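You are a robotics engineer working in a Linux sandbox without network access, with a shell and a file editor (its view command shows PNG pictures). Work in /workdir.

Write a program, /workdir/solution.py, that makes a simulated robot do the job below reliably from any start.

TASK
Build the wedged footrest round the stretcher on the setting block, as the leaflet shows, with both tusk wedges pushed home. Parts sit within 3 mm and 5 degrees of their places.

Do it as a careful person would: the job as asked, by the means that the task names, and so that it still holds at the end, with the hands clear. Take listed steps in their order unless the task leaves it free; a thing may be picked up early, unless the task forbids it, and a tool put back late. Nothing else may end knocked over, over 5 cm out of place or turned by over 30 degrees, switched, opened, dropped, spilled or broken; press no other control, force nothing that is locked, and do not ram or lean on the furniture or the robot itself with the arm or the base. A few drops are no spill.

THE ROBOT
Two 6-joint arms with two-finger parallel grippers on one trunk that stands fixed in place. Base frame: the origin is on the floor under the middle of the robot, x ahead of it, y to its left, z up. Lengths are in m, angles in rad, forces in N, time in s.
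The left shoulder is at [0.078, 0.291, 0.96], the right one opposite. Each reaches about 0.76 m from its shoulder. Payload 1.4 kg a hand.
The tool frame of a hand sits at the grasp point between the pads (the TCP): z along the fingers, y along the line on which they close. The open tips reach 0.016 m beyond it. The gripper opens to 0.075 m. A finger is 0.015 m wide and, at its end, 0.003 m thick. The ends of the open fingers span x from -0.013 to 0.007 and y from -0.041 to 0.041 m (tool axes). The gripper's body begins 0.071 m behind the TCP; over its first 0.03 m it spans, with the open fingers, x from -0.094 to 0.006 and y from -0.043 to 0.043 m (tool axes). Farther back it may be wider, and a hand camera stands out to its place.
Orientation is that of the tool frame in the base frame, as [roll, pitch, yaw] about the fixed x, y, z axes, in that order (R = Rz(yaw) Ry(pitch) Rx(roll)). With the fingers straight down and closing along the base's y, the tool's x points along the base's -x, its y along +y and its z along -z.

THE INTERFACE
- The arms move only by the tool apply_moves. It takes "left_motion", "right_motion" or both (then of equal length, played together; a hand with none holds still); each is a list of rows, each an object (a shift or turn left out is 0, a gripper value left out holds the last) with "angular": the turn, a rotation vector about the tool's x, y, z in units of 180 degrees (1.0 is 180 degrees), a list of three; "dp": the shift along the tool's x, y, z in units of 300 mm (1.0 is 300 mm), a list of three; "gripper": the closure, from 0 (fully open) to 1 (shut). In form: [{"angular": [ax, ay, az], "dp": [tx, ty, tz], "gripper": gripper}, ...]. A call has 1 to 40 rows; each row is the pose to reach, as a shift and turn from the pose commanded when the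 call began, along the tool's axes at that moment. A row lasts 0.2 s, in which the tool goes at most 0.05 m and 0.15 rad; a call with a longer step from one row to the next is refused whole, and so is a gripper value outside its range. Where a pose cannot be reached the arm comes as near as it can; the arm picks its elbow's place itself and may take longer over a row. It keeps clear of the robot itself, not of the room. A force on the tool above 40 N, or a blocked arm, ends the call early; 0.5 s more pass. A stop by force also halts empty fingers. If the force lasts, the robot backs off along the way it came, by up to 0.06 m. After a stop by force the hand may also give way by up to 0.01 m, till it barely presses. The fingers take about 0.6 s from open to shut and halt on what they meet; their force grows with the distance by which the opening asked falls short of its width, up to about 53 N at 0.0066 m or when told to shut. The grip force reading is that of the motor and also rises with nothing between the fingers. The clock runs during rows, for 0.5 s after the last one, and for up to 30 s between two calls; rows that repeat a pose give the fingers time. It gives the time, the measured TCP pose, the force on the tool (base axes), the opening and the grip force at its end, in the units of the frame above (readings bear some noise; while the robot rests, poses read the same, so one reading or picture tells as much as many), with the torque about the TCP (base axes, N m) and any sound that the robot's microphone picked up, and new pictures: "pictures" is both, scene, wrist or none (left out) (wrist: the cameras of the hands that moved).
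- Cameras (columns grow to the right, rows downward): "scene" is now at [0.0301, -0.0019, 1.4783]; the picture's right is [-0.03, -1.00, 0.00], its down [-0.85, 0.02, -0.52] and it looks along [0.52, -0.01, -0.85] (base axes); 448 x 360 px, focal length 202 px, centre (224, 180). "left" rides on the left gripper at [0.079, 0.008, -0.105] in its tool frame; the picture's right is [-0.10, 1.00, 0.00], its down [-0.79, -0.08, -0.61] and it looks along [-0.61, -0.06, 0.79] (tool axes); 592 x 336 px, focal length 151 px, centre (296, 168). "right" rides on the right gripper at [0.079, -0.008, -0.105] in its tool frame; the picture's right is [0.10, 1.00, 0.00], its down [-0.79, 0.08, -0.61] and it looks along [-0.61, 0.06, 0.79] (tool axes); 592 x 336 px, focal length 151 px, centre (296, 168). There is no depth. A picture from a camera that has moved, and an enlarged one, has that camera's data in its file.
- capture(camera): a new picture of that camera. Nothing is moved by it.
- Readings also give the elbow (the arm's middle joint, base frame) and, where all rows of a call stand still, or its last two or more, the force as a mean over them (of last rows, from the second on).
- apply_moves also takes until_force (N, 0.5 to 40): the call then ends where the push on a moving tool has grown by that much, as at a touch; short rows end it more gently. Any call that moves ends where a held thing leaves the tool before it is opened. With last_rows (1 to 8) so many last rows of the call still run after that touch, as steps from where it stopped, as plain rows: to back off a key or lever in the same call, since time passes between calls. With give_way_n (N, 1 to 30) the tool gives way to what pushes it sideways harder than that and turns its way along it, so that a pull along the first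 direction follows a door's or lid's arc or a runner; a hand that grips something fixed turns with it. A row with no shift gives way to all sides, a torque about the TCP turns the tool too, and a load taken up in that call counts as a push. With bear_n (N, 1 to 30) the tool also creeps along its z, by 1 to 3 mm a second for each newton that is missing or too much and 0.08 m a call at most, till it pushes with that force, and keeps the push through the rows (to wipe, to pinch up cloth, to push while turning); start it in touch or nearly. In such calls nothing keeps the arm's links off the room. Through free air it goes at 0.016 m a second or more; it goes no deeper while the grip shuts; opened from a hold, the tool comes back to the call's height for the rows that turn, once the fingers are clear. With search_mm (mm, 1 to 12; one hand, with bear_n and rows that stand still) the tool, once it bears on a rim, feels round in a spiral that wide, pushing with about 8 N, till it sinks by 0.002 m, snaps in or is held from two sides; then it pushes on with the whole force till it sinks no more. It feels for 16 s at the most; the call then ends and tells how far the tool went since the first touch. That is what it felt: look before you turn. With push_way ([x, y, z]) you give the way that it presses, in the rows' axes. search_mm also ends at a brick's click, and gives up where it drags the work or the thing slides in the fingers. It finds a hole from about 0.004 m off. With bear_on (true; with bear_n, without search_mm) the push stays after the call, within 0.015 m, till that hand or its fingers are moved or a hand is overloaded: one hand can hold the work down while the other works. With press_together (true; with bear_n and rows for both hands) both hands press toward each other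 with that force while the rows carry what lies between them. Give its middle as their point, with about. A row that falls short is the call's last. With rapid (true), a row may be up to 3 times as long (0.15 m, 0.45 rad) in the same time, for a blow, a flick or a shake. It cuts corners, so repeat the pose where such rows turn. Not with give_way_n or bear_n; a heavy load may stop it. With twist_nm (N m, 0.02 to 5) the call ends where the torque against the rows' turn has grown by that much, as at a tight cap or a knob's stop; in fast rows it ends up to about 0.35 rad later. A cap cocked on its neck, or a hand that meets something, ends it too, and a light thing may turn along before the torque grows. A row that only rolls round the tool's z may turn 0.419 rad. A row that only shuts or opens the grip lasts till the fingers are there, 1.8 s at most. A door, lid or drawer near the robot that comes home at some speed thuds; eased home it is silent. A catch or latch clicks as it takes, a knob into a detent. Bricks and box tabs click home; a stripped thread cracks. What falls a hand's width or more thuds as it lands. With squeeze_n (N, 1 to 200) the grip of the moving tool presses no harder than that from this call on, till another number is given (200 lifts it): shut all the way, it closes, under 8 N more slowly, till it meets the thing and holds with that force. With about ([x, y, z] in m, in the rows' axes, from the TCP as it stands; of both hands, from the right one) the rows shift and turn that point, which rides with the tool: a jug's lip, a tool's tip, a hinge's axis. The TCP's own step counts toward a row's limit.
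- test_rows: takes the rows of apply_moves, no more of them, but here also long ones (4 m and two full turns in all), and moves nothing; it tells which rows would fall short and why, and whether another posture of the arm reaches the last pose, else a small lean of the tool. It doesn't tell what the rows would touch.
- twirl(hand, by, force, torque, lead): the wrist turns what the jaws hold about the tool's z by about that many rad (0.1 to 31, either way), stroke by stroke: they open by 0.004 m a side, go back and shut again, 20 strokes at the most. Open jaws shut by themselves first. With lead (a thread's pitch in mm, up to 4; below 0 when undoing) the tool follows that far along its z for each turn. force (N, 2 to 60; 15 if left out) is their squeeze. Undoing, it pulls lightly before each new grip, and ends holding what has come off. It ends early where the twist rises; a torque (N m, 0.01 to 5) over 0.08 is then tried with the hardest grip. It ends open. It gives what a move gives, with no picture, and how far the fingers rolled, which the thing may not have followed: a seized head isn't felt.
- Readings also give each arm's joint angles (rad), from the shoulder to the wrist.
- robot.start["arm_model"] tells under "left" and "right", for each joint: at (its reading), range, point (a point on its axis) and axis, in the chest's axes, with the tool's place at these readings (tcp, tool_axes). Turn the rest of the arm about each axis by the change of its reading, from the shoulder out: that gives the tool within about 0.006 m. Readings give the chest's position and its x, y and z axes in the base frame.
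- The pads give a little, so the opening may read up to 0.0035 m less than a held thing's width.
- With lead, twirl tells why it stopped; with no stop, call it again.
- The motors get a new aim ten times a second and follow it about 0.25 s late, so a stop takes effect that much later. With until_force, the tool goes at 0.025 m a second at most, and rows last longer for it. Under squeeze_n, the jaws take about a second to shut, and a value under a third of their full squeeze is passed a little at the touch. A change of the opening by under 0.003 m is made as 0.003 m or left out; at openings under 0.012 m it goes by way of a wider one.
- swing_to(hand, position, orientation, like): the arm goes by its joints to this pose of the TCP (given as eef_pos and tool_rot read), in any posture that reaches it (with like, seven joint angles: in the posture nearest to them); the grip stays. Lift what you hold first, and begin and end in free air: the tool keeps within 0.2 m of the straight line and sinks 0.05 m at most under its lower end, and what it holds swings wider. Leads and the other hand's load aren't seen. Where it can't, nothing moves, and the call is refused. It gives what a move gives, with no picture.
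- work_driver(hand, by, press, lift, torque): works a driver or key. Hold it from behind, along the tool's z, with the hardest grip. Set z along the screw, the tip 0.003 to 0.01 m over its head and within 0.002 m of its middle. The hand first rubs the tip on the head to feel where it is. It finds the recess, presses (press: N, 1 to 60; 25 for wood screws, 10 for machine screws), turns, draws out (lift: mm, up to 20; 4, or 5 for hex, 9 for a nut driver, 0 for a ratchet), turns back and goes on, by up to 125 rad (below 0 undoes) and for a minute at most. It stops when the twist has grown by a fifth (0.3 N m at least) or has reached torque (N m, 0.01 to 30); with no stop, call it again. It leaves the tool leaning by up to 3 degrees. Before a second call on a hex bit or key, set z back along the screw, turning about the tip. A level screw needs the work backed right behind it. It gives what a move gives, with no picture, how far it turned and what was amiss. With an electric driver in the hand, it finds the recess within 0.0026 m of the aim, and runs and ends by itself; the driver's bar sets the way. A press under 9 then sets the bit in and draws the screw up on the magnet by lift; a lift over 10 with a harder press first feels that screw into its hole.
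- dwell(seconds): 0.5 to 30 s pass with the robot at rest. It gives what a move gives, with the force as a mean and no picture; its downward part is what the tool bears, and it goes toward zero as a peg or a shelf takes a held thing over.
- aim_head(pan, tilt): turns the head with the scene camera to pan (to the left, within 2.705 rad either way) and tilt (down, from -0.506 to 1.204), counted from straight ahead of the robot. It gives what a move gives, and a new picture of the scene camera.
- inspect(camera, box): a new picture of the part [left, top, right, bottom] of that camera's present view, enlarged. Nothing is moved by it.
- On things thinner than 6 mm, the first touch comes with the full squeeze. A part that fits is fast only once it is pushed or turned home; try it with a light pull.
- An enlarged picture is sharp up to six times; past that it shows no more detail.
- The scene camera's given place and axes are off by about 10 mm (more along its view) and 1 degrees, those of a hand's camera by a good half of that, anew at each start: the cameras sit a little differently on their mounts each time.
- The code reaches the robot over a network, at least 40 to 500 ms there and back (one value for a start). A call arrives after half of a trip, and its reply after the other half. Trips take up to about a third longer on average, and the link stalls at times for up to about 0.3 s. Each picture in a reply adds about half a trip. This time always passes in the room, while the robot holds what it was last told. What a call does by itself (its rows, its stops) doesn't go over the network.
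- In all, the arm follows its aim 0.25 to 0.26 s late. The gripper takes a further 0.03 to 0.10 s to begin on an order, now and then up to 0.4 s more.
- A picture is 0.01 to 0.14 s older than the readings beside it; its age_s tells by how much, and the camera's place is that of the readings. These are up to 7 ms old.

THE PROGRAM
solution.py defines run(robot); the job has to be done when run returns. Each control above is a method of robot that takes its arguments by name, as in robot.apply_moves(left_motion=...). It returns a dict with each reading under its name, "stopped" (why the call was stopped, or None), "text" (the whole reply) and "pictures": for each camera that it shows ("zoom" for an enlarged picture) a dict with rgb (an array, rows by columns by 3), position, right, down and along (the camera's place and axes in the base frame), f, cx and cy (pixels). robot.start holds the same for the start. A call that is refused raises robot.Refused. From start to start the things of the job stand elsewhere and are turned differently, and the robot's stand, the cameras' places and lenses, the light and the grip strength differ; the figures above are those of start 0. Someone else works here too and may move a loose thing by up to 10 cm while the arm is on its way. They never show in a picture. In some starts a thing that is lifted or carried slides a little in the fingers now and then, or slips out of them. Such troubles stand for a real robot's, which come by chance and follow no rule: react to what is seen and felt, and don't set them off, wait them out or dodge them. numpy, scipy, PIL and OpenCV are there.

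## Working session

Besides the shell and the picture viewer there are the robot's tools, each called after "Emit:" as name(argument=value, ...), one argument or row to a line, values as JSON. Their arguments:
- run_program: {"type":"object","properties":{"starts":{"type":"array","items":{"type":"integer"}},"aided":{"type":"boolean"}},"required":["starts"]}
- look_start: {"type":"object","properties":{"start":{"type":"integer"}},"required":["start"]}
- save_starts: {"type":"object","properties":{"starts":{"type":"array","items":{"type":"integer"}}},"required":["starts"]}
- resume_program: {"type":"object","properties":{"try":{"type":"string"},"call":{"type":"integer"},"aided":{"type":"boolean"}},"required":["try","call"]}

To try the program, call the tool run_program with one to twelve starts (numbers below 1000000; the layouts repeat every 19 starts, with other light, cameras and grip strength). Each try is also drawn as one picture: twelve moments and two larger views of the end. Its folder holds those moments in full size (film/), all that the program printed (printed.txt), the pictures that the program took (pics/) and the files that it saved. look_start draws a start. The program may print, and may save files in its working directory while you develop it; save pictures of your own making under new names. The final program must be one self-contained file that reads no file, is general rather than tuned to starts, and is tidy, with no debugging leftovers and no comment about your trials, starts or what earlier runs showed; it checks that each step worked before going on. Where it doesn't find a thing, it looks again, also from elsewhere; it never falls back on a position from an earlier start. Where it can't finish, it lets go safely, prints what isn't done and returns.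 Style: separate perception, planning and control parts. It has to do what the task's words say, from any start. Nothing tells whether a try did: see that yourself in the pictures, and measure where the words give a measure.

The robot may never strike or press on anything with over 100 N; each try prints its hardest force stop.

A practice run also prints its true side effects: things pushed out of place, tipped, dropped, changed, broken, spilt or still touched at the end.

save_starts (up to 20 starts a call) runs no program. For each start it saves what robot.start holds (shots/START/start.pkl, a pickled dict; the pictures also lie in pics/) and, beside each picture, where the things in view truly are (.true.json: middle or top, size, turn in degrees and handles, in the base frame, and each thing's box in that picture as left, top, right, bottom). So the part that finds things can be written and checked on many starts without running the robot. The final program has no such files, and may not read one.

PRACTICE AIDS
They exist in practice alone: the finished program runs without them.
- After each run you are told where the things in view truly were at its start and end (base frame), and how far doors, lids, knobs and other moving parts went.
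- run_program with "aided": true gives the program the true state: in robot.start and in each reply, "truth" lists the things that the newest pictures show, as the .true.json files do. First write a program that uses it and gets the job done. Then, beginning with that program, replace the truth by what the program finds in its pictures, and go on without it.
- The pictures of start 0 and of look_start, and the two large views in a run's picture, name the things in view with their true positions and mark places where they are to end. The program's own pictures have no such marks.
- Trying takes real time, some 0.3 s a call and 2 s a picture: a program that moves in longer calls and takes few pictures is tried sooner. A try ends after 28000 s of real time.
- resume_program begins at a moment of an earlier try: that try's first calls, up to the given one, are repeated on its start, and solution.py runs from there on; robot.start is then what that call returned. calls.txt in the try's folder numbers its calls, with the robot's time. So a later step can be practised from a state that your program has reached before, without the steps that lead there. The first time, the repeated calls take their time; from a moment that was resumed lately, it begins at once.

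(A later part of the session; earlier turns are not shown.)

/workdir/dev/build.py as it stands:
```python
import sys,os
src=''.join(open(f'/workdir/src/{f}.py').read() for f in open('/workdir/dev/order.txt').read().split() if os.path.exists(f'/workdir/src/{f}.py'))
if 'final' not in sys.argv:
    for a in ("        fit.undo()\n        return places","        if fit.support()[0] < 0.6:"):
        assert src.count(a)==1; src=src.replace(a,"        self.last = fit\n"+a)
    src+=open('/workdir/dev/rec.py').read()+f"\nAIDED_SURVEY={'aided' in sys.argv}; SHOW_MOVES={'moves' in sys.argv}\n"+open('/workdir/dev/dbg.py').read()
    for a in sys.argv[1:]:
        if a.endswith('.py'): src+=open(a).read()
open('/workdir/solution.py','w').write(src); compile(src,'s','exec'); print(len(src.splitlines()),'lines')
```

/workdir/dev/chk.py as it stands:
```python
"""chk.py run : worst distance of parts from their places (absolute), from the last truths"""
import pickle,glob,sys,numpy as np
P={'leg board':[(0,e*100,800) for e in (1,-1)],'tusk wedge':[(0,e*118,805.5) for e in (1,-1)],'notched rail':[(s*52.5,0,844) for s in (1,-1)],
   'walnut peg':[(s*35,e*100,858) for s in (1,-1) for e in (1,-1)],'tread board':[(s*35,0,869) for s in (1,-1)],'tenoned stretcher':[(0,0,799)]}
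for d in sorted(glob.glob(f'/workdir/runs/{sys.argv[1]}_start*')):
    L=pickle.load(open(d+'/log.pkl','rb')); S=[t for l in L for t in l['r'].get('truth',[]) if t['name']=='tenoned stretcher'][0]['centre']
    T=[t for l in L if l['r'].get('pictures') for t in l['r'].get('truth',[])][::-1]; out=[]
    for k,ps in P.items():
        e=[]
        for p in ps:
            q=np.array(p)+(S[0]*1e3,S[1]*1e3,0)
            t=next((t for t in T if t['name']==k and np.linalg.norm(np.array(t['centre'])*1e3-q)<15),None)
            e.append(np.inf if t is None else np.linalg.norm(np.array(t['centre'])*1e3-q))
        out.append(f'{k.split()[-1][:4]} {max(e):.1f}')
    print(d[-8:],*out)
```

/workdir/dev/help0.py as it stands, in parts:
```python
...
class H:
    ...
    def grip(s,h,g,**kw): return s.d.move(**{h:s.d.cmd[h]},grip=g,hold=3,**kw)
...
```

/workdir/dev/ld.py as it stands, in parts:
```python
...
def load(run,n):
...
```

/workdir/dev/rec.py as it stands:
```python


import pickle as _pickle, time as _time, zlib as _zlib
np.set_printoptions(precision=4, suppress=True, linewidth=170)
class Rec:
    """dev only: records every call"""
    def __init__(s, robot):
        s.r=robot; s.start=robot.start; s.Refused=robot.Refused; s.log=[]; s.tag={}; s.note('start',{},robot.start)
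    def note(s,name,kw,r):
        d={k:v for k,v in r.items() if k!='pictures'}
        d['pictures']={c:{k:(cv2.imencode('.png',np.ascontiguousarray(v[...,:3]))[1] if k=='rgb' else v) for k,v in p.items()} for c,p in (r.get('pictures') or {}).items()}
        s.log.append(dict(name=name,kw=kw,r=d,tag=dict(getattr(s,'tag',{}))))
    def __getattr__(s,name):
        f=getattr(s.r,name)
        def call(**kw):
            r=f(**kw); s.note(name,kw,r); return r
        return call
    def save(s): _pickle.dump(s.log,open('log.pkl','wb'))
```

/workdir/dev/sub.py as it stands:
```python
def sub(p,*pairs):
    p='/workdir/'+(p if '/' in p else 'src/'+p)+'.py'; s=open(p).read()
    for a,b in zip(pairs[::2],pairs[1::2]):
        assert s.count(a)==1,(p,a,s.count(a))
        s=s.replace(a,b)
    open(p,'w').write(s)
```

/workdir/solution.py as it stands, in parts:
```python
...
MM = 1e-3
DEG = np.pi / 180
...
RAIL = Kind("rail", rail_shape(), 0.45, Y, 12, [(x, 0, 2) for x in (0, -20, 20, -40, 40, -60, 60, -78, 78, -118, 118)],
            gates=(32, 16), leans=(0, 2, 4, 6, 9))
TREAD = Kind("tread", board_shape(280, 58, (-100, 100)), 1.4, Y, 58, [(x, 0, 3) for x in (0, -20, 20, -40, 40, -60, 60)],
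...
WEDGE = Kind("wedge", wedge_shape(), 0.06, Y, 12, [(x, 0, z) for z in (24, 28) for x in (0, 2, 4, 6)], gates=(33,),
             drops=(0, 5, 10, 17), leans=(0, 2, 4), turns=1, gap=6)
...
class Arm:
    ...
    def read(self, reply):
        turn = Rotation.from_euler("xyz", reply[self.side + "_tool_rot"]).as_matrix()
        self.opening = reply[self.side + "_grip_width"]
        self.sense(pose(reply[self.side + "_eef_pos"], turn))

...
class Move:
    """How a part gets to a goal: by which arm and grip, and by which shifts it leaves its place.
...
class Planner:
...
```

```bash
cd /workdir && cat > /tmp/e4.py <<'EOF'
exec(open('dev/sub.py').read())
sub('c_parts','gates=(32, 16), leans=(0, 2, 4, 6, 9))','gates=(32, 16), leans=(0, 2, 4, 6, 9, 12))')
EOF
python3 /tmp/e4.py && python3 dev/build.py && cat >> solution.py <<'EOF'

_pf=Planner.plan_fitting
def _forced(self,part,seat,things=None):
    RAIL.leans=np.array([12.] if seat[2]>0 else [0,2,4,6,9])*DEG
    WEDGE.leans=np.array([4.] if seat[1]>0 else [0,2,4])*DEG
    return _pf(self,part,seat,things)
Planner.plan_fitting=_forced
Move.is_awkward=lambda self: abs(self.grip[0, 3]) > 90 * MM or self.drop > 6 * MM
EOF
```

```text
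2776 lines
```

Emit:
run_program(
  starts=[193,212,197,216],
  aided=true,
)

```text
start 193: the program ran to its end; ended at 1612 s after 911 calls; force stops 0; side effects: none; picture: runs/043_start193/film.png
truly, at the start (base frame, m): leg board middle [0.567, 0.029, 0.8], turned -94.0 degrees; tusk wedge middle [0.391, 0.024, 0.777], turned -82.0 degrees; notched rail middle [0.389, -0.435, 0.756], turned 59.0 degrees; tread board middle [0.481, 0.113, 0.749], turned -5.0 degrees; leg board middle [0.563, -0.381, 0.8], turned -80.0 degrees; tusk wedge middle [0.424, -0.198, 0.777], turned -82.0 degrees; notched rail middle [0.609, -0.158, 0.756], turned 101.0 degrees; tread board middle [0.5, 0.25, 0.749], turned 6.0 degrees; walnut peg middle [0.397, -0.019, 0.766], turned -82.0 degrees; walnut peg middle [0.41, -0.106, 0.766], turned -82.0 degrees; walnut peg middle [0.416, -0.149, 0.766], turned -82.0 degrees; peg holder middle [0.407, -0.084, 0.749], turned -82.0 degrees; tenoned stretcher middle [0.551, -0.15, 0.799], turned -90.0 degrees
truly, at the end (base frame, m): leg board middle [0.551, -0.051, 0.8], turned -90.0 degrees; tusk wedge middle [0.551, -0.033, 0.805], turned 90.0 degrees; notched rail middle [0.603, -0.151, 0.844], turned 90.0 degrees; tread board middle [0.587, -0.15, 0.869], turned 90.0 degrees; leg board middle [0.551, -0.251, 0.8], turned -90.0 degrees; tusk wedge middle [0.551, -0.269, 0.805], turned -90.0 degrees; notched rail middle [0.499, -0.15, 0.844], turned 90.0 degrees; tread board middle [0.517, -0.151, 0.869], turned -90.0 degrees; walnut peg middle [0.516, -0.251, 0.858], turned -169.0 degrees; walnut peg middle [0.586, -0.25, 0.858], turned -11.0 degrees; walnut peg middle [0.516, -0.051, 0.858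], turned -11.0 degrees; star knob middle [0.446, -0.71, 0.752], turned 90.0 degrees

start 212: the program ran to its end; ended at 1272 s after 710 calls; force stops 0; side effects: none; picture: runs/043_start212/film.png
truly, at the start (base frame, m): leg board middle [0.567, 0.029, 0.8], turned -94.0 degrees; tusk wedge middle [0.391, 0.024, 0.777], turned -82.0 degrees; notched rail middle [0.389, -0.435, 0.756], turned 59.0 degrees; tread board middle [0.481, 0.113, 0.749], turned -5.0 degrees; leg board middle [0.563, -0.381, 0.8], turned -80.0 degrees; tusk wedge middle [0.424, -0.198, 0.777], turned -82.0 degrees; notched rail middle [0.609, -0.158, 0.756], turned 101.0 degrees; tread board middle [0.5, 0.25, 0.749], turned 6.0 degrees; walnut peg middle [0.397, -0.019, 0.766], turned -82.0 degrees; walnut peg middle [0.404, -0.062, 0.766], turned -82.0 degrees; walnut peg middle [0.41, -0.106, 0.766], turned -82.0 degrees; walnut peg middle [0.416, -0.149, 0.766], turned -82.0 degrees; peg holder middle [0.407, -0.084, 0.749], turned -82.0 degrees; tenoned stretcher middle [0.551, -0.15, 0.799], turned -90.0 degrees
truly, at the end (base frame, m): leg board middle [0.552, -0.05, 0.8], turned -90.0 degrees; tusk wedge middle [0.552, -0.032, 0.805], turned 90.0 degrees; notched rail middle [0.603, -0.15, 0.844], turned -90.0 degrees; tread board middle [0.586, -0.15, 0.869], turned 90.0 degrees; leg board middle [0.552, -0.25, 0.8], turned -90.0 degrees; tusk wedge middle [0.551, -0.268, 0.805], turned -90.0 degrees; notched rail middle [0.5, -0.15, 0.844], turned 90.0 degrees; tread board middle [0.517, -0.15, 0.869], turned -90.0 degrees; walnut peg middle [0.516, -0.049, 0.858], turned -2.0 degrees; walnut peg middle [0.517, -0.249, 0.858], turned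 169.0 degrees; walnut peg middle [0.587, -0.05, 0.858], turned -11.0 degrees; walnut peg middle [0.586, -0.25, 0.858], turned -12.0 degrees; star knob middle [0.446, -0.71, 0.752], turned 90.0 degrees

start 197: the program ran to its end; ended at 1314 s after 721 calls; force stops 0; side effects: none; picture: runs/043_start197/film.png
truly, at the start (base frame, m): leg board middle [0.452, 0.23, 0.8], turned -98.0 degrees; tusk wedge middle [0.382, -0.003, 0.777], turned -101.0 degrees; notched rail middle [0.446, -0.275, 0.756], turned 0.0 degrees; tread board middle [0.415, 0.344, 0.749], turned 20.0 degrees; leg board middle [0.555, -0.211, 0.8], turned -98.0 degrees; tusk wedge middle [0.339, -0.223, 0.777], turned -101.0 degrees; notched rail middle [0.519, -0.409, 0.756], turned 47.0 degrees; tread board middle [0.528, 0.113, 0.749], turned 5.0 degrees; walnut peg middle [0.374, -0.046, 0.766], turned -101.0 degrees; walnut peg middle [0.365, -0.089, 0.766], turned -101.0 degrees; walnut peg middle [0.357, -0.132, 0.766], turned -101.0 degrees; walnut peg middle [0.348, -0.175, 0.766], turned -101.0 degrees; peg holder middle [0.361, -0.11, 0.749], turned -101.0 degrees; tenoned stretcher middle [0.501, 0.0, 0.799], turned -90.0 degrees
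truly, at the end (base frame, m): leg board middle [0.501, 0.101, 0.8], turned 90.0 degrees; tusk wedge middle [0.501, 0.119, 0.805], turned 90.0 degrees; notched rail middle [0.449, 0.001, 0.844], turned 90.0 degrees; tread board middle [0.537, 0.0, 0.869], turned -90.0 degrees; leg board middle [0.501, -0.099, 0.8], turned -90.0 degrees; tusk wedge middle [0.502, -0.117, 0.805], turned -90.0 degrees; notched rail middle [0.553, 0.001, 0.844], turned 90.0 degrees; tread board middle [0.467, 0.001, 0.869], turned -90.0 degrees; walnut peg middle [0.536, 0.101, 0.858], turned -122.0 degrees; walnut peg middle [0.536, -0.099, 0.858], turned -101.0 degrees; walnut peg middle [0.466, 0.101, 0.858], turned -87.0 degrees; walnut peg middle [0.467, -0.099, 0.858], turned -90.0 degrees; star knob middle [0.396, -0.56, 0.752], turned 90.0 degrees; seat slat middle [0.449, -0.633, 0.75], turned 1.0 degrees; star knob middle [0.476, -0.56, 0.752], turned 90.0 degrees; seat slat middle [0.446, -0.704, 0.75], turned 0.0 degrees

start 216: the program ran to its end; ended at 1582 s after 1113 calls; force stops 0; side effects: none; picture: runs/043_start216/film.png
truly, at the start (base frame, m): leg board middle [0.452, 0.23, 0.8], turned -98.0 degrees; tusk wedge middle [0.382, -0.003, 0.777], turned -101.0 degrees; notched rail middle [0.446, -0.275, 0.756], turned 0.0 degrees; tread board middle [0.415, 0.344, 0.749], turned 20.0 degrees; leg board middle [0.555, -0.211, 0.8], turned -98.0 degrees; tusk wedge middle [0.339, -0.223, 0.777], turned -101.0 degrees; notched rail middle [0.519, -0.409, 0.756], turned 47.0 degrees; tread board middle [0.528, 0.113, 0.749], turned 5.0 degrees; walnut peg middle [0.374, -0.046, 0.766], turned -101.0 degrees; walnut peg middle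 [0.365, -0.089, 0.766], turned -101.0 degrees; walnut peg middle [0.357, -0.132, 0.766], turned -101.0 degrees; walnut peg middle [0.348, -0.175, 0.766], turned -101.0 degrees; star knob middle [0.396, -0.56, 0.752], turned 90.0 degrees; tenoned stretcher middle [0.501, 0.0, 0.799], turned -90.0 degrees; star knob middle [0.476, -0.56, 0.752], turned 90.0 degrees; peg holder middle [0.361, -0.11, 0.749], turned -101.0 degrees
truly, at the end (base frame, m): leg board middle [0.501, 0.1, 0.8], turned 90.0 degrees; tusk wedge middle [0.501, 0.118, 0.805], turned 90.0 degrees; notched rail middle [0.449, 0.0, 0.844], turned 90.0 degrees; tread board middle [0.536, 0.0, 0.869], turned -90.0 degrees; leg board middle [0.5, -0.099, 0.8], turned -90.0 degrees; tusk wedge middle [0.5, -0.117, 0.805], turned -90.0 degrees; notched rail middle [0.552, 0.0, 0.844], turned 90.0 degrees; tread board middle [0.465, 0.0, 0.869], turned -90.0 degrees; walnut peg middle [0.536, 0.1, 0.858], turned -101.0 degrees; walnut peg middle [0.535, -0.1, 0.858], turned -56.0 degrees; walnut peg middle [0.465, -0.1, 0.858], turned -169.0 degrees; walnut peg middle [0.466, 0.1, 0.858], turned -101.0 degrees; star knob middle [0.396, -0.56, 0.752], turned 90.0 degrees; seat slat middle [0.449, -0.633, 0.75], turned 1.0 degrees; star knob middle [0.476, -0.56, 0.752], turned 90.0 degrees; seat slat middle [0.446, -0.704, 0.75], turned 0.0 degrees
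```

```bash
cd /workdir && python3 dev/chk.py 043; for s in 193 212 197 216; do echo == $s; grep -E ">>|Trouble" runs/043_start$s/dbg.txt | grep -vE "stand|deliver|retire|sink" | sed -E 's/ +/ /g; s/>> //' | paste -sd' ' | fold -w 220; done
```

```text
start193 boar 1.0 wedg 1.1 rail 1.1 peg 1.0 boar 1.4 stre 1.0
start197 boar 1.0 wedg 1.5 rail 1.1 peg 1.4 boar 1.4 stre 1.0
start212 boar 1.0 wedg 1.1 rail 1.5 peg 1.4 boar 1.0 stre 0.0
start216 boar 1.4 wedg 1.5 rail 1.5 peg 1.0 boar 1.0 stre 0.0
== 193
[33] shift rail  [88] thread_leg left  Trouble: something is under a leg [111] take_stock [139] thread_leg left  [179] thread_leg right  [197] close_legs  [254] peck right 33  [267] drive right  [284] shift wedge  [309] 
peck right 13  [351] peck left 33  [385] drive left  [426] press left  [450] drive left  [484] peck right 32  [499] peck right 16  [566] peck right 32  [587] peck right 16  [598] recentre right [638] peck right 22  [680]
 peck right 22  [691] peck right 22  [738] peck right 22  [776] peck right 22  [817] peck right 18  [868] peck left 18  [897] recentre left
== 212
[35] shift rail  [85] thread_leg left  [122] thread_leg right  [143] close_legs  [203] peck right 33  [218] drive right  [233] shift wedge  [255] peck right 13  [296] peck left 33  [314] drive left  [350] peck right 32  
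[360] peck right 16  [407] peck right 32  [414] peck right 16  [425] recentre right [454] peck right 22  [494] peck right 22  [544] peck right 22  [593] peck right 22  [632] peck right 18  [675] peck left 18  [696] recen
tre left
== 197
[33] shift tread  [33] shift leg  [58] shift tread  [116] thread_leg left  [163] thread_leg right  [182] close_legs  [240] peck right 33  [247] drive right  [304] peck left 33  [322] drive left  [358] peck right 32  [372
] peck right 16  [411] peck right 32  [423] peck right 16  [433] recentre right [475] peck right 22  [524] peck left 22  [567] peck right 22  [626] peck left 22  [658] peck left 18  [696] peck left 18  [708] recentre lef
t
== 216
[34] shift tread  [34] shift leg  [60] shift tread  [126] thread_leg left  [178] thread_leg right  [195] close_legs  [254] peck right 33  [260] drive right  [321] peck left 33  [344] drive left  [380] peck right 32  [388
] peck right 16  [396] peck right 16  [406] peck right 32  [426] peck right 16  [436] peck right 16  [454] peck right 32  [474] peck right 16  [485] peck right 16  [505] peck right 32  [512] peck right 16  [530] peck rig
ht 16  [551] peck right 32  [559] peck right 16  [570] peck right 16  Trouble: the rail does not go into its seat [584] take_stock [642] peck right 32  [654] peck right 16  [663] peck right 16  [684] peck right 32  [695]
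 peck right 16  [703] peck right 16  [721] peck right 32  [737] peck right 16  [781] peck right 32  [798] peck right 16  [809] recentre right [862] peck right 22  [907] peck left 22  [948] peck right 22  [1003] peck left
 22  [1037] peck left 18  [1087] peck left 18  [1099] recentre left
```

```bash
cd /workdir && awk '/^\[(8[0-9]|9[0-9]|1[0-5][0-9])\]/' runs/043_start193/dbg.txt | cut -c1-170; grep -n -E "^ *(9[0-9]|10[0-9]|11[0-2])\b" runs/043_start193/calls.txt | cut -c1-150 | head -30
```

```text
[80] look l hand[ 0.7  0.2 -1.1  0.1 -0.3  0. ] str:0.97/193 leg:0.95/176 tre:0.96/88 |   (1.2s)
[85] opening 0 [0.0195]
[88] look l hand[-0.1 -0.9 -0.8  0.   0.2 -0.1] str:0.97/155 tre:1.00/27 leg:0.98/103 rai:0.98/33 tre:0.93/32 |   (0.9s)
[88] >> thread_leg left 
[88] >> stand left  stretcher
[91] look l hand[ 0.4  0.2 -0.   0.  -0.   0.1] str:1.00/235 leg:0.95/58 leg:0.98/102 rai:0.92/39 tre:0.94/57 |   (1.0s)
[94] look l hand[-0.4  1.   0.   0.1  0.1 -0. ] str:0.99/403 peg:1.00/38 leg:1.00/40 leg:0.97/123 rai:0.89/15 tre:1.00/85 wed:1.00/28 |   (2.4s)
[106] look l hand[-0.5 -0.1 -0.   0.1 -0.1 -0. ] str:1.00/363 peg:1.00/47 leg:0.96/42 leg:0.99/119 rai:0.00/2 tre:1.00/89 peg:1.00/9 wed:1.00/29 | leg[ 1.5 -0.2  0.5  0.1
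[111] >> take_stock
[111] >> retire left
[112] opening 0 [0.0195]
[114] opening 0.0275 [0.0274]
[118] >> retire right
[127] map None
[127] found s(557,-157,-89) p(413,-91,-81) l(555,-392,101) r(395,-444,59) t(505,244,6) l(558,-2,91) r(583,-464,27) t(486,107,175)
[127] plan leg [558.  -2. 800.] ('left', array([ 0.,  6., 43.]), 'tilt', 50, 'yaw', 1, 1, 'lean', 0, 1, 'drop', 0) (0.1s)
[130] look l hand[-0.5 -0.1  0.   0.1 -0.2 -0.1] str:0.96/161 leg:0.91/172 tre:1.00/91 |   (1.4s)
[132] look l hand[-0.8 -0.9 -0.2 -0.  -0.1 -0.1] str:0.99/156 tre:1.00/17 leg:0.95/163 tre:0.95/99 |   (1.4s)
[136] opening 0 [0.0195]
[139] look l hand[-0.3 -0.1 -0.2  0.   0.1 -0.1] str:1.00/141 tre:1.00/56 leg:1.00/97 rai:1.00/29 tre:0.94/52 |   (1.0s)
[139] >> thread_leg left 
[139] >> stand left  stretcher
[143] look l hand[-0.4 -0.5 -0.5 -0.   0.1 -0.1] str:0.98/226 leg:0.96/55 tre:1.00/19 leg:1.00/97 rai:0.94/35 tre:1.00/61 |   (1.0s)
[146] look l hand[-0.7  0.   0.2 -0.   0.  -0.1] str:1.00/395 peg:1.00/38 leg:0.96/38 leg:0.99/115 rai:1.00/10 tre:1.00/86 wed:1.00/28 |   (2.1s)
[156] look l hand[-0.1  0.3 -0.2 -0.  -0.  -0. ] str:0.98/350 peg:1.00/51 leg:1.00/39 leg:1.00/119 rai:1.00/1 tre:1.00/93 peg:1.00/9 wed:0.98/30 |   (1.8s)
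90:90 220.6 s dwell
91:91 220.9 s inspect
92:92 223.8 s apply_moves
93:93 224.2 s inspect
94:94 224.8 s inspect
95:95 227.9 s apply_moves
96:96 230.2 s apply_moves
97:97 232.5 s apply_moves
98:98 234.7 s apply_moves
99:99 237.0 s apply_moves
100:100 239.7 s apply_moves
101:101 242.1 s apply_moves
102:102 244.6 s apply_moves
103:103 247.1 s apply_moves
104:104 249.6 s apply_moves
105:105 249.9 s inspect
106:106 250.4 s inspect
107:107 253.0 s apply_moves
108:108 255.2 s apply_moves
109:109 257.6 s apply_moves
110:110 259.8 s apply_moves
111:111 262.1 s apply_moves
112:112 263.3 s apply_moves
```

```bash
cd /workdir && grep -E "^\[106\]" runs/043_start193/dbg.txt; python3 - <<'EOF'
import pickle,numpy as np
L=pickle.load(open('/workdir/runs/043_start193/log.pkl','rb'))
for n in list(range(92,112))+list(range(144,160)):
    r=L[n]['r']
    if 'left_eef_pos' in r: print(n,np.round(np.array(r['left_eef_pos'])*1e3,1),np.round(r['left_tool_rot'],3),r['left_wrist_force'],r.get('stopped'))
EOF
grep -c "something is under" runs/03[0-9]_*/printed.txt runs/04*/printed.txt | grep -v ":0"
```

```text
[106] look l hand[-0.5 -0.1 -0.   0.1 -0.1 -0. ] str:1.00/363 peg:1.00/47 leg:0.96/42 leg:0.99/119 rai:0.00/2 tre:1.00/89 peg:1.00/9 wed:1.00/29 | leg[ 1.5 -0.2  0.5  0.1 -0.2 -0.3]  (2.1s)
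92 [544.6   4.1 870.6] [-3.07   0.897 -3.025] [0.2, -0.6, -1.2] None
95 [543.9   2.5 851. ] [-3.068  0.904 -3.025] [-0.7, 0.8, -1.0] None
96 [545.    3.9 853.2] [-3.074  0.9   -3.026] [0.9, 0.9, -1.6] None
97 [546.3   3.2 855.5] [-3.065  0.909 -3.019] [3.1, -3.1, -1.2] None
98 [544.8   1.5 854.3] [-3.056  0.906 -3.019] [0.6, -1.3, 2.0] None
99 [545.4   2.9 854.6] [-3.066  0.906 -3.027] [0.4, -1.7, -0.2] None
100 [546.1   1.4 854.8] [-3.051  0.913 -3.012] [-0.3, -1.4, 2.3] None
101 [546.7   1.6 854.1] [-3.056  0.915 -3.014] [-2.3, 1.0, -0.1] None
102 [547.2   0.9 853.9] [-3.06   0.913 -3.02 ] [-1.2, 1.3, 0.6] None
103 [548.    1.6 853. ] [-3.046  0.924 -3.007] [-0.8, 0.8, 1.0] None
104 [ 5.470e+02 -7.000e-01  8.549e+02] [-3.063  0.909 -3.014] [-0.6, 0.6, 0.9] None
107 [546.9  -1.5 855.2] [-3.075  0.899 -3.03 ] [-0.2, -0.1, 1.6] None
108 [546.2  -1.8 855. ] [-3.075  0.899 -3.033] [0.4, 0.4, 0.3] None
109 [545.9  -1.5 855.3] [-3.076  0.897 -3.033] [1.2, -1.1, 1.7] None
110 [546.   -0.9 854.8] [-3.077  0.902 -3.033] [0.0, -0.2, 1.2] None
111 [546.2  -1.4 854.6] [-3.079  0.899 -3.035] [-1.8, 1.0, 0.4] None
144 [546.2   4.9 869.6] [-3.082  0.911 -3.022] [-1.0, -0.1, -0.6] None
147 [546.2   4.4 849. ] [-3.086  0.908 -3.03 ] [-0.4, -0.6, -1.5] None
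148 [545.3   5.2 851.3] [-3.098  0.903 -3.039] [-0.3, -0.4, 0.3] None
149 [547.8   4.2 854.2] [-3.084  0.913 -3.028] [2.0, -2.6, -2.2] None
150 [545.5   5.3 850.7] [-3.091  0.902 -3.031] [-1.9, 0.2, -2.2] None
151 [546.9   4.5 852.4] [-3.086  0.908 -3.026] [-0.3, -0.2, -1.8] None
152 [547.4   2.7 849.4] [-3.077  0.914 -3.023] [-0.4, -0.8, -0.7] None
153 [547.9   1.4 849.1] [-3.079  0.915 -3.025] [1.4, -0.9, -0.3] None
154 [547.6   1.6 848.7] [-3.088  0.91  -3.03 ] [0.1, 1.3, -0.7] None
157 [546.7  -5.8 848.5] [-3.084  0.911 -3.033] [-0.8, -1.2, 1.2] None
158 [546.8 -10.3 849.1] [-3.084  0.911 -3.033] [-0.1, -0.7, 0.9] None
159 [546.  -16.2 849.2] [-3.08   0.911 -3.034] [0.8, -1.0, 1.1] None
```

```bash
cd /workdir && cp -r src dev/src_ctx14b && python3 dev/build.py final && cp solution.py dev/final_044.py && python3 -m py_compile solution.py && awk 'length>128' solution.py | head; grep -n -E "truth|open\(|pickle|imwrite|_G\b" solution.py; wc -l solution.py
```

```text
2665 lines
        """Later parts hide those that have passed their check, so these get leeway; a seated tread vouches for those under it."""
            self.rig.move({arm: shifted(arm.hand.world, (tool(gates[0] + 8 * MM) - arm.hand.world)[2, 3] * Z)}, 4 * MM, shake=0.6)
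            ways = (tools[chosen] @ stand_in.local @ grip)[:, None] @ np.array([pose(-back * Z) for back in (0, 0.03, BACK_OFF)])
2665 solution.py
```

Emit:
run_program(
  starts=[220,221,222,223,224,225,226,227],
  aided=false,
)

```text
start 220: the program ran to its end; ended at 1090 s after 658 calls; force stops 0; side effects: none; picture: runs/044_start220/film.png
truly, at the start (base frame, m): leg board middle [0.371, 0.199, 0.8], turned -88.0 degrees; tusk wedge middle [0.384, 0.146, 0.777], turned -91.0 degrees; notched rail middle [0.514, -0.402, 0.756], turned 20.0 degrees; tread board middle [0.467, 0.332, 0.749], turned -10.0 degrees; leg board middle [0.41, -0.174, 0.8], turned -62.0 degrees; tusk wedge middle [0.381, -0.078, 0.777], turned -91.0 degrees; notched rail middle [0.409, -0.276, 0.756], turned 175.0 degrees; tread board middle [0.515, 0.433, 0.749], turned 179.0 degrees; walnut peg middle [0.384, 0.103, 0.766], turned -91.0 degrees; walnut peg middle [0.383, 0.059, 0.766], turned -91.0 degrees; walnut peg middle [0.383, 0.015, 0.766], turned -91.0 degrees; walnut peg middle [0.382, -0.029, 0.766], turned -91.0 degrees; peg holder middle [0.383, 0.037, 0.749], turned -91.0 degrees; tenoned stretcher middle [0.501, 0.05, 0.799], turned -90.0 degrees
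truly, at the end (base frame, m): leg board middle [0.501, 0.151, 0.8], turned -90.0 degrees; tusk wedge middle [0.502, 0.169, 0.805], turned 90.0 degrees; notched rail middle [0.553, 0.051, 0.844], turned 90.0 degrees; tread board middle [0.466, 0.05, 0.869], turned -90.0 degrees; leg board middle [0.5, -0.049, 0.8], turned -90.0 degrees; tusk wedge middle [0.5, -0.067, 0.805], turned -90.0 degrees; notched rail middle [0.449, 0.052, 0.844], turned -90.0 degrees; tread board middle [0.536, 0.05, 0.869], turned 90.0 degrees; walnut peg middle [0.466, -0.049, 0.858], turned -101.0 degrees; walnut peg middle [0.536, 0.151, 0.858], turned -101.0 degrees; walnut peg middle [0.535, -0.049, 0.858], turned -79.0 degrees; walnut peg middle [0.466, 0.151, 0.858], turned 3.0 degrees; star knob middle [0.396, -0.51, 0.752], turned 90.0 degrees; seat slat middle [0.449, -0.583, 0.75], turned 1.0 degrees; seat slat middle [0.446, -0.654, 0.75], turned 0.0 degrees; star knob middle [0.476, -0.51, 0.752], turned 90.0 degrees
The footrest is built.

start 221: the program ran to its end; ended at 1471 s after 877 calls; force stops 0; side effects: none; picture: runs/044_start221/film.png
truly, at the start (base frame, m): leg board middle [0.654, 0.177, 0.8], turned -86.0 degrees; tusk wedge middle [0.389, 0.174, 0.777], turned -93.0 degrees; notched rail middle [0.465, -0.028, 0.756], turned -91.0 degrees; tread board middle [0.491, 0.293, 0.749], turned 0.0 degrees; leg board middle [0.555, -0.235, 0.8], turned -52.0 degrees; tusk wedge middle [0.377, -0.049, 0.777], turned -93.0 degrees; notched rail middle [0.479, -0.382, 0.756], turned -153.0 degrees; tread board middle [0.562, 0.37, 0.749], turned 0.0 degrees; walnut peg middle [0.387, 0.131, 0.766], turned -93.0 degrees; walnut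 peg middle [0.385, 0.087, 0.766], turned -93.0 degrees; walnut peg middle [0.382, 0.043, 0.766], turned -93.0 degrees; walnut peg middle [0.38, -0.001, 0.766], turned -93.0 degrees; peg holder middle [0.383, 0.065, 0.749], turned -93.0 degrees; tenoned stretcher middle [0.551, 0.0, 0.799], turned -90.0 degrees
truly, at the end (base frame, m): leg board middle [0.55, 0.101, 0.8], turned -89.0 degrees; tusk wedge middle [0.552, -0.117, 0.805], turned -89.0 degrees; notched rail middle [0.499, 0.0, 0.844], turned -90.0 degrees; tread board middle [0.586, 0.001, 0.869], turned 90.0 degrees; leg board middle [0.552, -0.099, 0.8], turned -89.0 degrees; tusk wedge middle [0.55, 0.119, 0.805], turned 91.0 degrees; notched rail middle [0.603, 0.001, 0.844], turned -90.0 degrees; tread board middle [0.516, 0.0, 0.869], turned -89.0 degrees; walnut peg middle [0.515, 0.1, 0.858], turned -90.0 degrees; walnut peg middle [0.517, -0.099, 0.858], turned -56.0 degrees; walnut peg middle [0.586, 0.101, 0.858], turned -123.0 degrees; walnut peg middle [0.587, -0.099, 0.858], turned -55.0 degrees; star knob middle [0.446, -0.56, 0.752], turned 90.0 degrees; seat slat middle [0.499, -0.633, 0.75], turned 1.0 degrees; star knob middle [0.526, -0.56, 0.752], turned 90.0 degrees
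The footrest is built.

start 222: the program ran to its end; ended at 1087 s after 731 calls; force stops 0; side effects: none; picture: runs/044_start222/film.png
truly, at the start (base frame, m): leg board middle [0.423, 0.247, 0.8], turned -76.0 degrees; tusk wedge middle [0.335, 0.138, 0.777], turned -70.0 degrees; notched rail middle [0.415, -0.243, 0.756], turned -8.0 degrees; tread board middle [0.446, 0.322, 0.749], turned 0.0 degrees; leg board middle [0.555, -0.164, 0.8], turned -74.0 degrees; tusk wedge middle [0.412, -0.073, 0.777], turned -70.0 degrees; notched rail middle [0.495, -0.322, 0.756], turned 180.0 degrees; tread board middle [0.453, 0.441, 0.749], turned -9.0 degrees; walnut peg middle [0.349, 0.097, 0.766], turned -70.0 degrees; walnut peg middle [0.365, 0.056, 0.766], turned -70.0 degrees; walnut peg middle [0.38, 0.014, 0.766], turned -70.0 degrees; walnut peg middle [0.395, -0.027, 0.766], turned -70.0 degrees; peg holder middle [0.372, 0.035, 0.749], turned -70.0 degrees; tenoned stretcher middle [0.501, 0.05, 0.799], turned -90.0 degrees
truly, at the end (base frame, m): leg board middle [0.502, 0.149, 0.8], turned -90.0 degrees; tusk wedge middle [0.5, -0.069, 0.805], turned -90.0 degrees; notched rail middle [0.449, 0.049, 0.844], turned 90.0 degrees; tread board middle [0.467, 0.049, 0.869], turned -90.0 degrees; leg board middle [0.5, -0.051, 0.8], turned -90.0 degrees; tusk wedge middle [0.502, 0.167, 0.805], turned 90.0 degrees; notched rail middle [0.552, 0.048, 0.844], turned -91.0 degrees; tread board middle [0.536, 0.048, 0.869], turned -90.0 degrees; walnut peg middle [0.467, 0.149, 0.858], turned -11.0 degrees; walnut peg middle [0.537, 0.149, 0.858], turned -80.0 degrees; walnut peg middle [0.535, -0.051, 0.858], turned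 -34.0 degrees; walnut peg middle [0.465, -0.051, 0.858], turned -170.0 degrees; star knob middle [0.396, -0.51, 0.752], turned 90.0 degrees; seat slat middle [0.449, -0.583, 0.75], turned 1.0 degrees; seat slat middle [0.446, -0.654, 0.75], turned 0.0 degrees; star knob middle [0.476, -0.51, 0.752], turned 90.0 degrees
The footrest is built.

start 223: the program ran to its end; ended at 1149 s after 805 calls; force stops 0; side effects: none; picture: runs/044_start223/film.png
truly, at the start (base frame, m): leg board middle [0.599, 0.147, 0.8], turned -84.0 degrees; tusk wedge middle [0.348, 0.065, 0.777], turned -91.0 degrees; notched rail middle [0.454, 0.012, 0.756], turned 95.0 degrees; tread board middle [0.449, 0.229, 0.749], turned 3.0 degrees; leg board middle [0.508, -0.287, 0.8], turned -57.0 degrees; tusk wedge middle [0.342, -0.159, 0.777], turned -91.0 degrees; notched rail middle [0.509, -0.391, 0.756], turned 1.0 degrees; tread board middle [0.484, 0.32, 0.749], turned -5.0 degrees; walnut peg middle [0.347, 0.022, 0.766], turned -91.0 degrees; walnut peg middle [0.346, -0.022, 0.766], turned -91.0 degrees; walnut peg middle [0.345, -0.066, 0.766], turned -91.0 degrees; walnut peg middle [0.343, -0.11, 0.766], turned -91.0 degrees; peg holder middle [0.345, -0.044, 0.749], turned -91.0 degrees; tenoned stretcher middle [0.551, -0.05, 0.799], turned -90.0 degrees
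truly, at the end (base frame, m): leg board middle [0.551, 0.049, 0.8], turned -90.0 degrees; tusk wedge middle [0.55, 0.067, 0.805], turned 90.0 degrees; notched rail middle [0.5, -0.052, 0.844], turned 91.0 degrees; tread board middle [0.586, -0.05, 0.869], turned 90.0 degrees; leg board middle [0.552, -0.151, 0.8], turned -90.0 degrees; tusk wedge middle [0.552, -0.169, 0.808], turned -90.0 degrees; notched rail middle [0.603, -0.051, 0.844], turned 91.0 degrees; tread board middle [0.517, -0.051, 0.869], turned -89.0 degrees; walnut peg middle [0.586, 0.049, 0.858], turned -101.0 degrees; walnut peg middle [0.518, -0.151, 0.858], turned -78.0 degrees; walnut peg middle [0.587, -0.151, 0.858], turned -56.0 degrees; walnut peg middle [0.516, 0.049, 0.858], turned -145.0 degrees; star knob middle [0.446, -0.61, 0.752], turned 90.0 degrees; seat slat middle [0.499, -0.683, 0.75], turned 1.0 degrees
Trouble: something is in the way of the left hand
The footrest is built.

start 224: the program ran to its end; ended at 999 s after 604 calls; force stops 0; side effects: none; picture: runs/044_start224/film.png
truly, at the start (base frame, m): leg board middle [0.519, 0.177, 0.8], turned -89.0 degrees; tusk wedge middle [0.332, 0.007, 0.777], turned -91.0 degrees; notched rail middle [0.35, -0.447, 0.756], turned -18.0 degrees; tread board middle [0.381, 0.265, 0.749], turned -175.0 degrees; leg board middle [0.464, -0.257, 0.8], turned -84.0 degrees; tusk wedge middle [0.328, -0.217, 0.777], turned -91.0 degrees; notched rail middle [0.431, -0.331, 0.756], turned -12.0 degrees; tread board middle [0.436, 0.366, 0.749], turned -5.0 degrees; walnut peg middle [0.331, -0.036, 0.766], turned -91.0 degrees; walnut peg middle [0.331, -0.08, 0.766], turned -91.0 degrees; walnut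 peg middle [0.33, -0.124, 0.766], turned -91.0 degrees; walnut peg middle [0.329, -0.168, 0.766], turned -91.0 degrees; peg holder middle [0.33, -0.102, 0.749], turned -91.0 degrees; tenoned stretcher middle [0.451, -0.05, 0.799], turned -90.0 degrees
truly, at the end (base frame, m): leg board middle [0.45, 0.051, 0.8], turned -90.0 degrees; tusk wedge middle [0.45, 0.069, 0.805], turned 90.0 degrees; notched rail middle [0.503, -0.049, 0.844], turned 90.0 degrees; tread board middle [0.486, -0.049, 0.869], turned 91.0 degrees; leg board middle [0.451, -0.149, 0.8], turned -90.0 degrees; tusk wedge middle [0.452, -0.167, 0.805], turned -90.0 degrees; notched rail middle [0.399, -0.05, 0.844], turned 90.0 degrees; tread board middle [0.415, -0.05, 0.869], turned -90.0 degrees; walnut peg middle [0.486, -0.149, 0.858], turned 170.0 degrees; walnut peg middle [0.415, 0.051, 0.858], turned -78.0 degrees; walnut peg middle [0.485, 0.051, 0.858], turned -55.0 degrees; walnut peg middle [0.416, -0.149, 0.858], turned -176.0 degrees; star knob middle [0.346, -0.61, 0.752], turned 90.0 degrees; star knob middle [0.426, -0.61, 0.752], turned 90.0 degrees; seat slat middle [0.399, -0.683, 0.75], turned 1.0 degrees; seat slat middle [0.396, -0.754, 0.75], turned 0.0 degrees
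The footrest is built.

start 225: the program ran to its end; ended at 1145 s after 647 calls; force stops 0; side effects: none; picture: runs/044_start225/film.png
truly, at the start (base frame, m): leg board middle [0.453, 0.077, 0.8], turned -96.0 degrees; tusk wedge middle [0.322, 0.099, 0.777], turned -85.0 degrees; notched rail middle [0.474, -0.416, 0.756], turned -2.0 degrees; tread board middle [0.377, 0.181, 0.749], turned -2.0 degrees; leg board middle [0.338, -0.304, 0.8], turned -73.0 degrees; tusk wedge middle [0.341, -0.124, 0.777], turned -85.0 degrees; notched rail middle [0.406, -0.225, 0.756], turned 12.0 degrees; tread board middle [0.378, 0.268, 0.749], turned -2.0 degrees; walnut peg middle [0.326, 0.056, 0.766], turned -85.0 degrees; walnut peg middle [0.329, 0.012, 0.766], turned -85.0 degrees; walnut peg middle [0.333, -0.031, 0.766], turned -85.0 degrees; walnut peg middle [0.337, -0.075, 0.766], turned -85.0 degrees; peg holder middle [0.331, -0.01, 0.749], turned -85.0 degrees; tenoned stretcher middle [0.451, -0.1, 0.799], turned -90.0 degrees
truly, at the end (base frame, m): leg board middle [0.451, 0.0, 0.8], turned -90.0 degrees; tusk wedge middle [0.451, 0.018, 0.805], turned 90.0 degrees; notched rail middle [0.503, -0.1, 0.844], turned 90.0 degrees; tread board middle [0.486, -0.1, 0.869], turned 90.0 degrees; leg board middle [0.45, -0.2, 0.8], turned -90.0 degrees; tusk wedge middle [0.451, -0.218, 0.805], turned -90.0 degrees; notched rail middle [0.398, -0.1, 0.844], turned 90.0 degrees; tread board middle [0.415, -0.1, 0.869], turned -90.0 degrees; walnut peg middle [0.485, -0.2, 0.858], turned 166.0 degrees; walnut peg middle [0.416, 0.0, 0.858], turned -33.0 degrees; walnut peg middle [0.486, 0.0, 0.858], turned -49.0 degrees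; walnut peg middle [0.416, -0.199, 0.858], turned 101.0 degrees; star knob middle [0.346, -0.66, 0.752], turned 90.0 degrees; star knob middle [0.426, -0.66, 0.752], turned 90.0 degrees; seat slat middle [0.399, -0.733, 0.75], turned 1.0 degrees; seat slat middle [0.396, -0.804, 0.75], turned 0.0 degrees
The footrest is built.

start 226: the program ran to its end; ended at 1411 s after 931 calls; force stops 0; side effects: none; picture: runs/044_start226/film.png
truly, at the start (base frame, m): leg board middle [0.553, 0.275, 0.8], turned -85.0 degrees; tusk wedge middle [0.361, 0.276, 0.777], turned -94.0 degrees; notched rail middle [0.536, -0.221, 0.756], turned 180.0 degrees; tread board middle [0.532, 0.389, 0.749], turned 15.0 degrees; leg board middle [0.618, -0.077, 0.8], turned -98.0 degrees; tusk wedge middle [0.347, 0.052, 0.777], turned -94.0 degrees; notched rail middle [0.5, -0.364, 0.756], turned 11.0 degrees; tread board middle [0.505, 0.529, 0.749], turned -5.0 degrees; walnut peg middle [0.359, 0.232, 0.766], turned -94.0 degrees; walnut peg middle [0.356, 0.189, 0.766], turned -94.0 degrees; walnut peg middle [0.353, 0.145, 0.766], turned -94.0 degrees; walnut peg middle [0.35, 0.101, 0.766], turned -94.0 degrees; peg holder middle [0.354, 0.167, 0.749], turned -94.0 degrees; tenoned stretcher middle [0.551, 0.1, 0.799], turned -90.0 degrees
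truly, at the end (base frame, m): leg board middle [0.55, 0.201, 0.8], turned -89.0 degrees; tusk wedge middle [0.55, 0.219, 0.805], turned 91.0 degrees; notched rail middle [0.499, 0.1, 0.844], turned -89.0 degrees; tread board middle [0.516, 0.1, 0.869], turned -89.0 degrees; leg board middle [0.552, 0.001, 0.8], turned -89.0 degrees; tusk wedge middle [0.552, -0.017, 0.805], turned -89.0 degrees; notched rail middle [0.603, 0.101, 0.844], turned -89.0 degrees; tread board middle [0.585, 0.101, 0.869], turned -89.0 degrees; walnut peg middle [0.517, 0.0, 0.858], turned -100.0 degrees; walnut peg middle [0.585, 0.201, 0.858], turned -33.0 degrees; walnut peg middle [0.515, 0.2, 0.858], turned 172.0 degrees; walnut peg middle [0.587, 0.001, 0.858], turned -33.0 degrees; star knob middle [0.446, -0.46, 0.752], turned 90.0 degrees; seat slat middle [0.496, -0.604, 0.75], turned 0.0 degrees; seat slat middle [0.499, -0.533, 0.75], turned 1.0 degrees
Trouble: stopped in row 5 (right hand): the held thing left the tool; the commanded pose is now the measured one
Trouble: the fallen leg can't be picked up
Trouble: the fallen leg can't be picked up
The footrest is built.

start 227: the program ran to its end; ended at 816 s after 549 calls; force stops 0; side effects: none; picture: runs/044_start227/film.png
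truly, at the start (base frame, m): leg board middle [0.513, 0.176, 0.8], turned -95.0 degrees; tusk wedge middle [0.216, -0.008, 0.777], turned -87.0 degrees; notched rail middle [0.381, -0.307, 0.756], turned 6.0 degrees; tread board middle [0.398, 0.266, 0.749], turned 3.0 degrees; leg board middle [0.466, -0.206, 0.8], turned -54.0 degrees; tusk wedge middle [0.227, -0.232, 0.777], turned -87.0 degrees; notched rail middle [0.329, -0.365, 0.756], turned 176.0 degrees; tread board middle [0.322, 0.363, 0.749], turned 175.0 degrees; walnut peg middle [0.218, -0.051, 0.766], turned -87.0 degrees; walnut peg middle [0.22, -0.095, 0.766], turned -87.0 degrees; walnut peg middle [0.222, -0.139, 0.766], turned -87.0 degrees; walnut peg middle [0.225, -0.183, 0.766], turned -87.0 degrees; peg holder middle [0.221, -0.117, 0.749], turned -87.0 degrees; tenoned stretcher middle [0.401, 0.0, 0.799], turned -90.0 degrees; leaflet middle [0.646, -0.217, 0.873], turned -89.0 degrees
truly, at the end (base frame, m): leg board middle [0.402, 0.1, 0.8], turned -91.0 degrees; tusk wedge middle [0.403, 0.118, 0.805], turned 89.0 degrees; notched rail middle [0.349, 0.0, 0.844], turned 89.0 degrees; tread board middle [0.437, -0.001, 0.869], turned -90.0 degrees; leg board middle [0.4, -0.1, 0.8], turned -91.0 degrees; tusk wedge middle [0.4, -0.118, 0.805], turned -91.0 degrees; notched rail middle [0.453, -0.001, 0.844], turned -91.0 degrees; tread board middle [0.367, 0.0, 0.869], turned 89.0 degrees; walnut peg middle [0.437, 0.099, 0.858], turned -58.0 degrees; walnut peg middle [0.368, 0.1, 0.858], turned -90.0 degrees; walnut peg middle [0.365, -0.1, 0.858], turned -147.0 degrees; walnut peg middle [0.435, -0.101, 0.858], turned -146.0 degrees; star knob middle [0.296, -0.56,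 0.752], turned 90.0 degrees; seat slat middle [0.349, -0.633, 0.75], turned 1.0 degrees; star knob middle [0.376, -0.56, 0.752], turned 90.0 degrees; seat slat middle [0.346, -0.704, 0.75], turned 0.0 degrees
The footrest is built.
```

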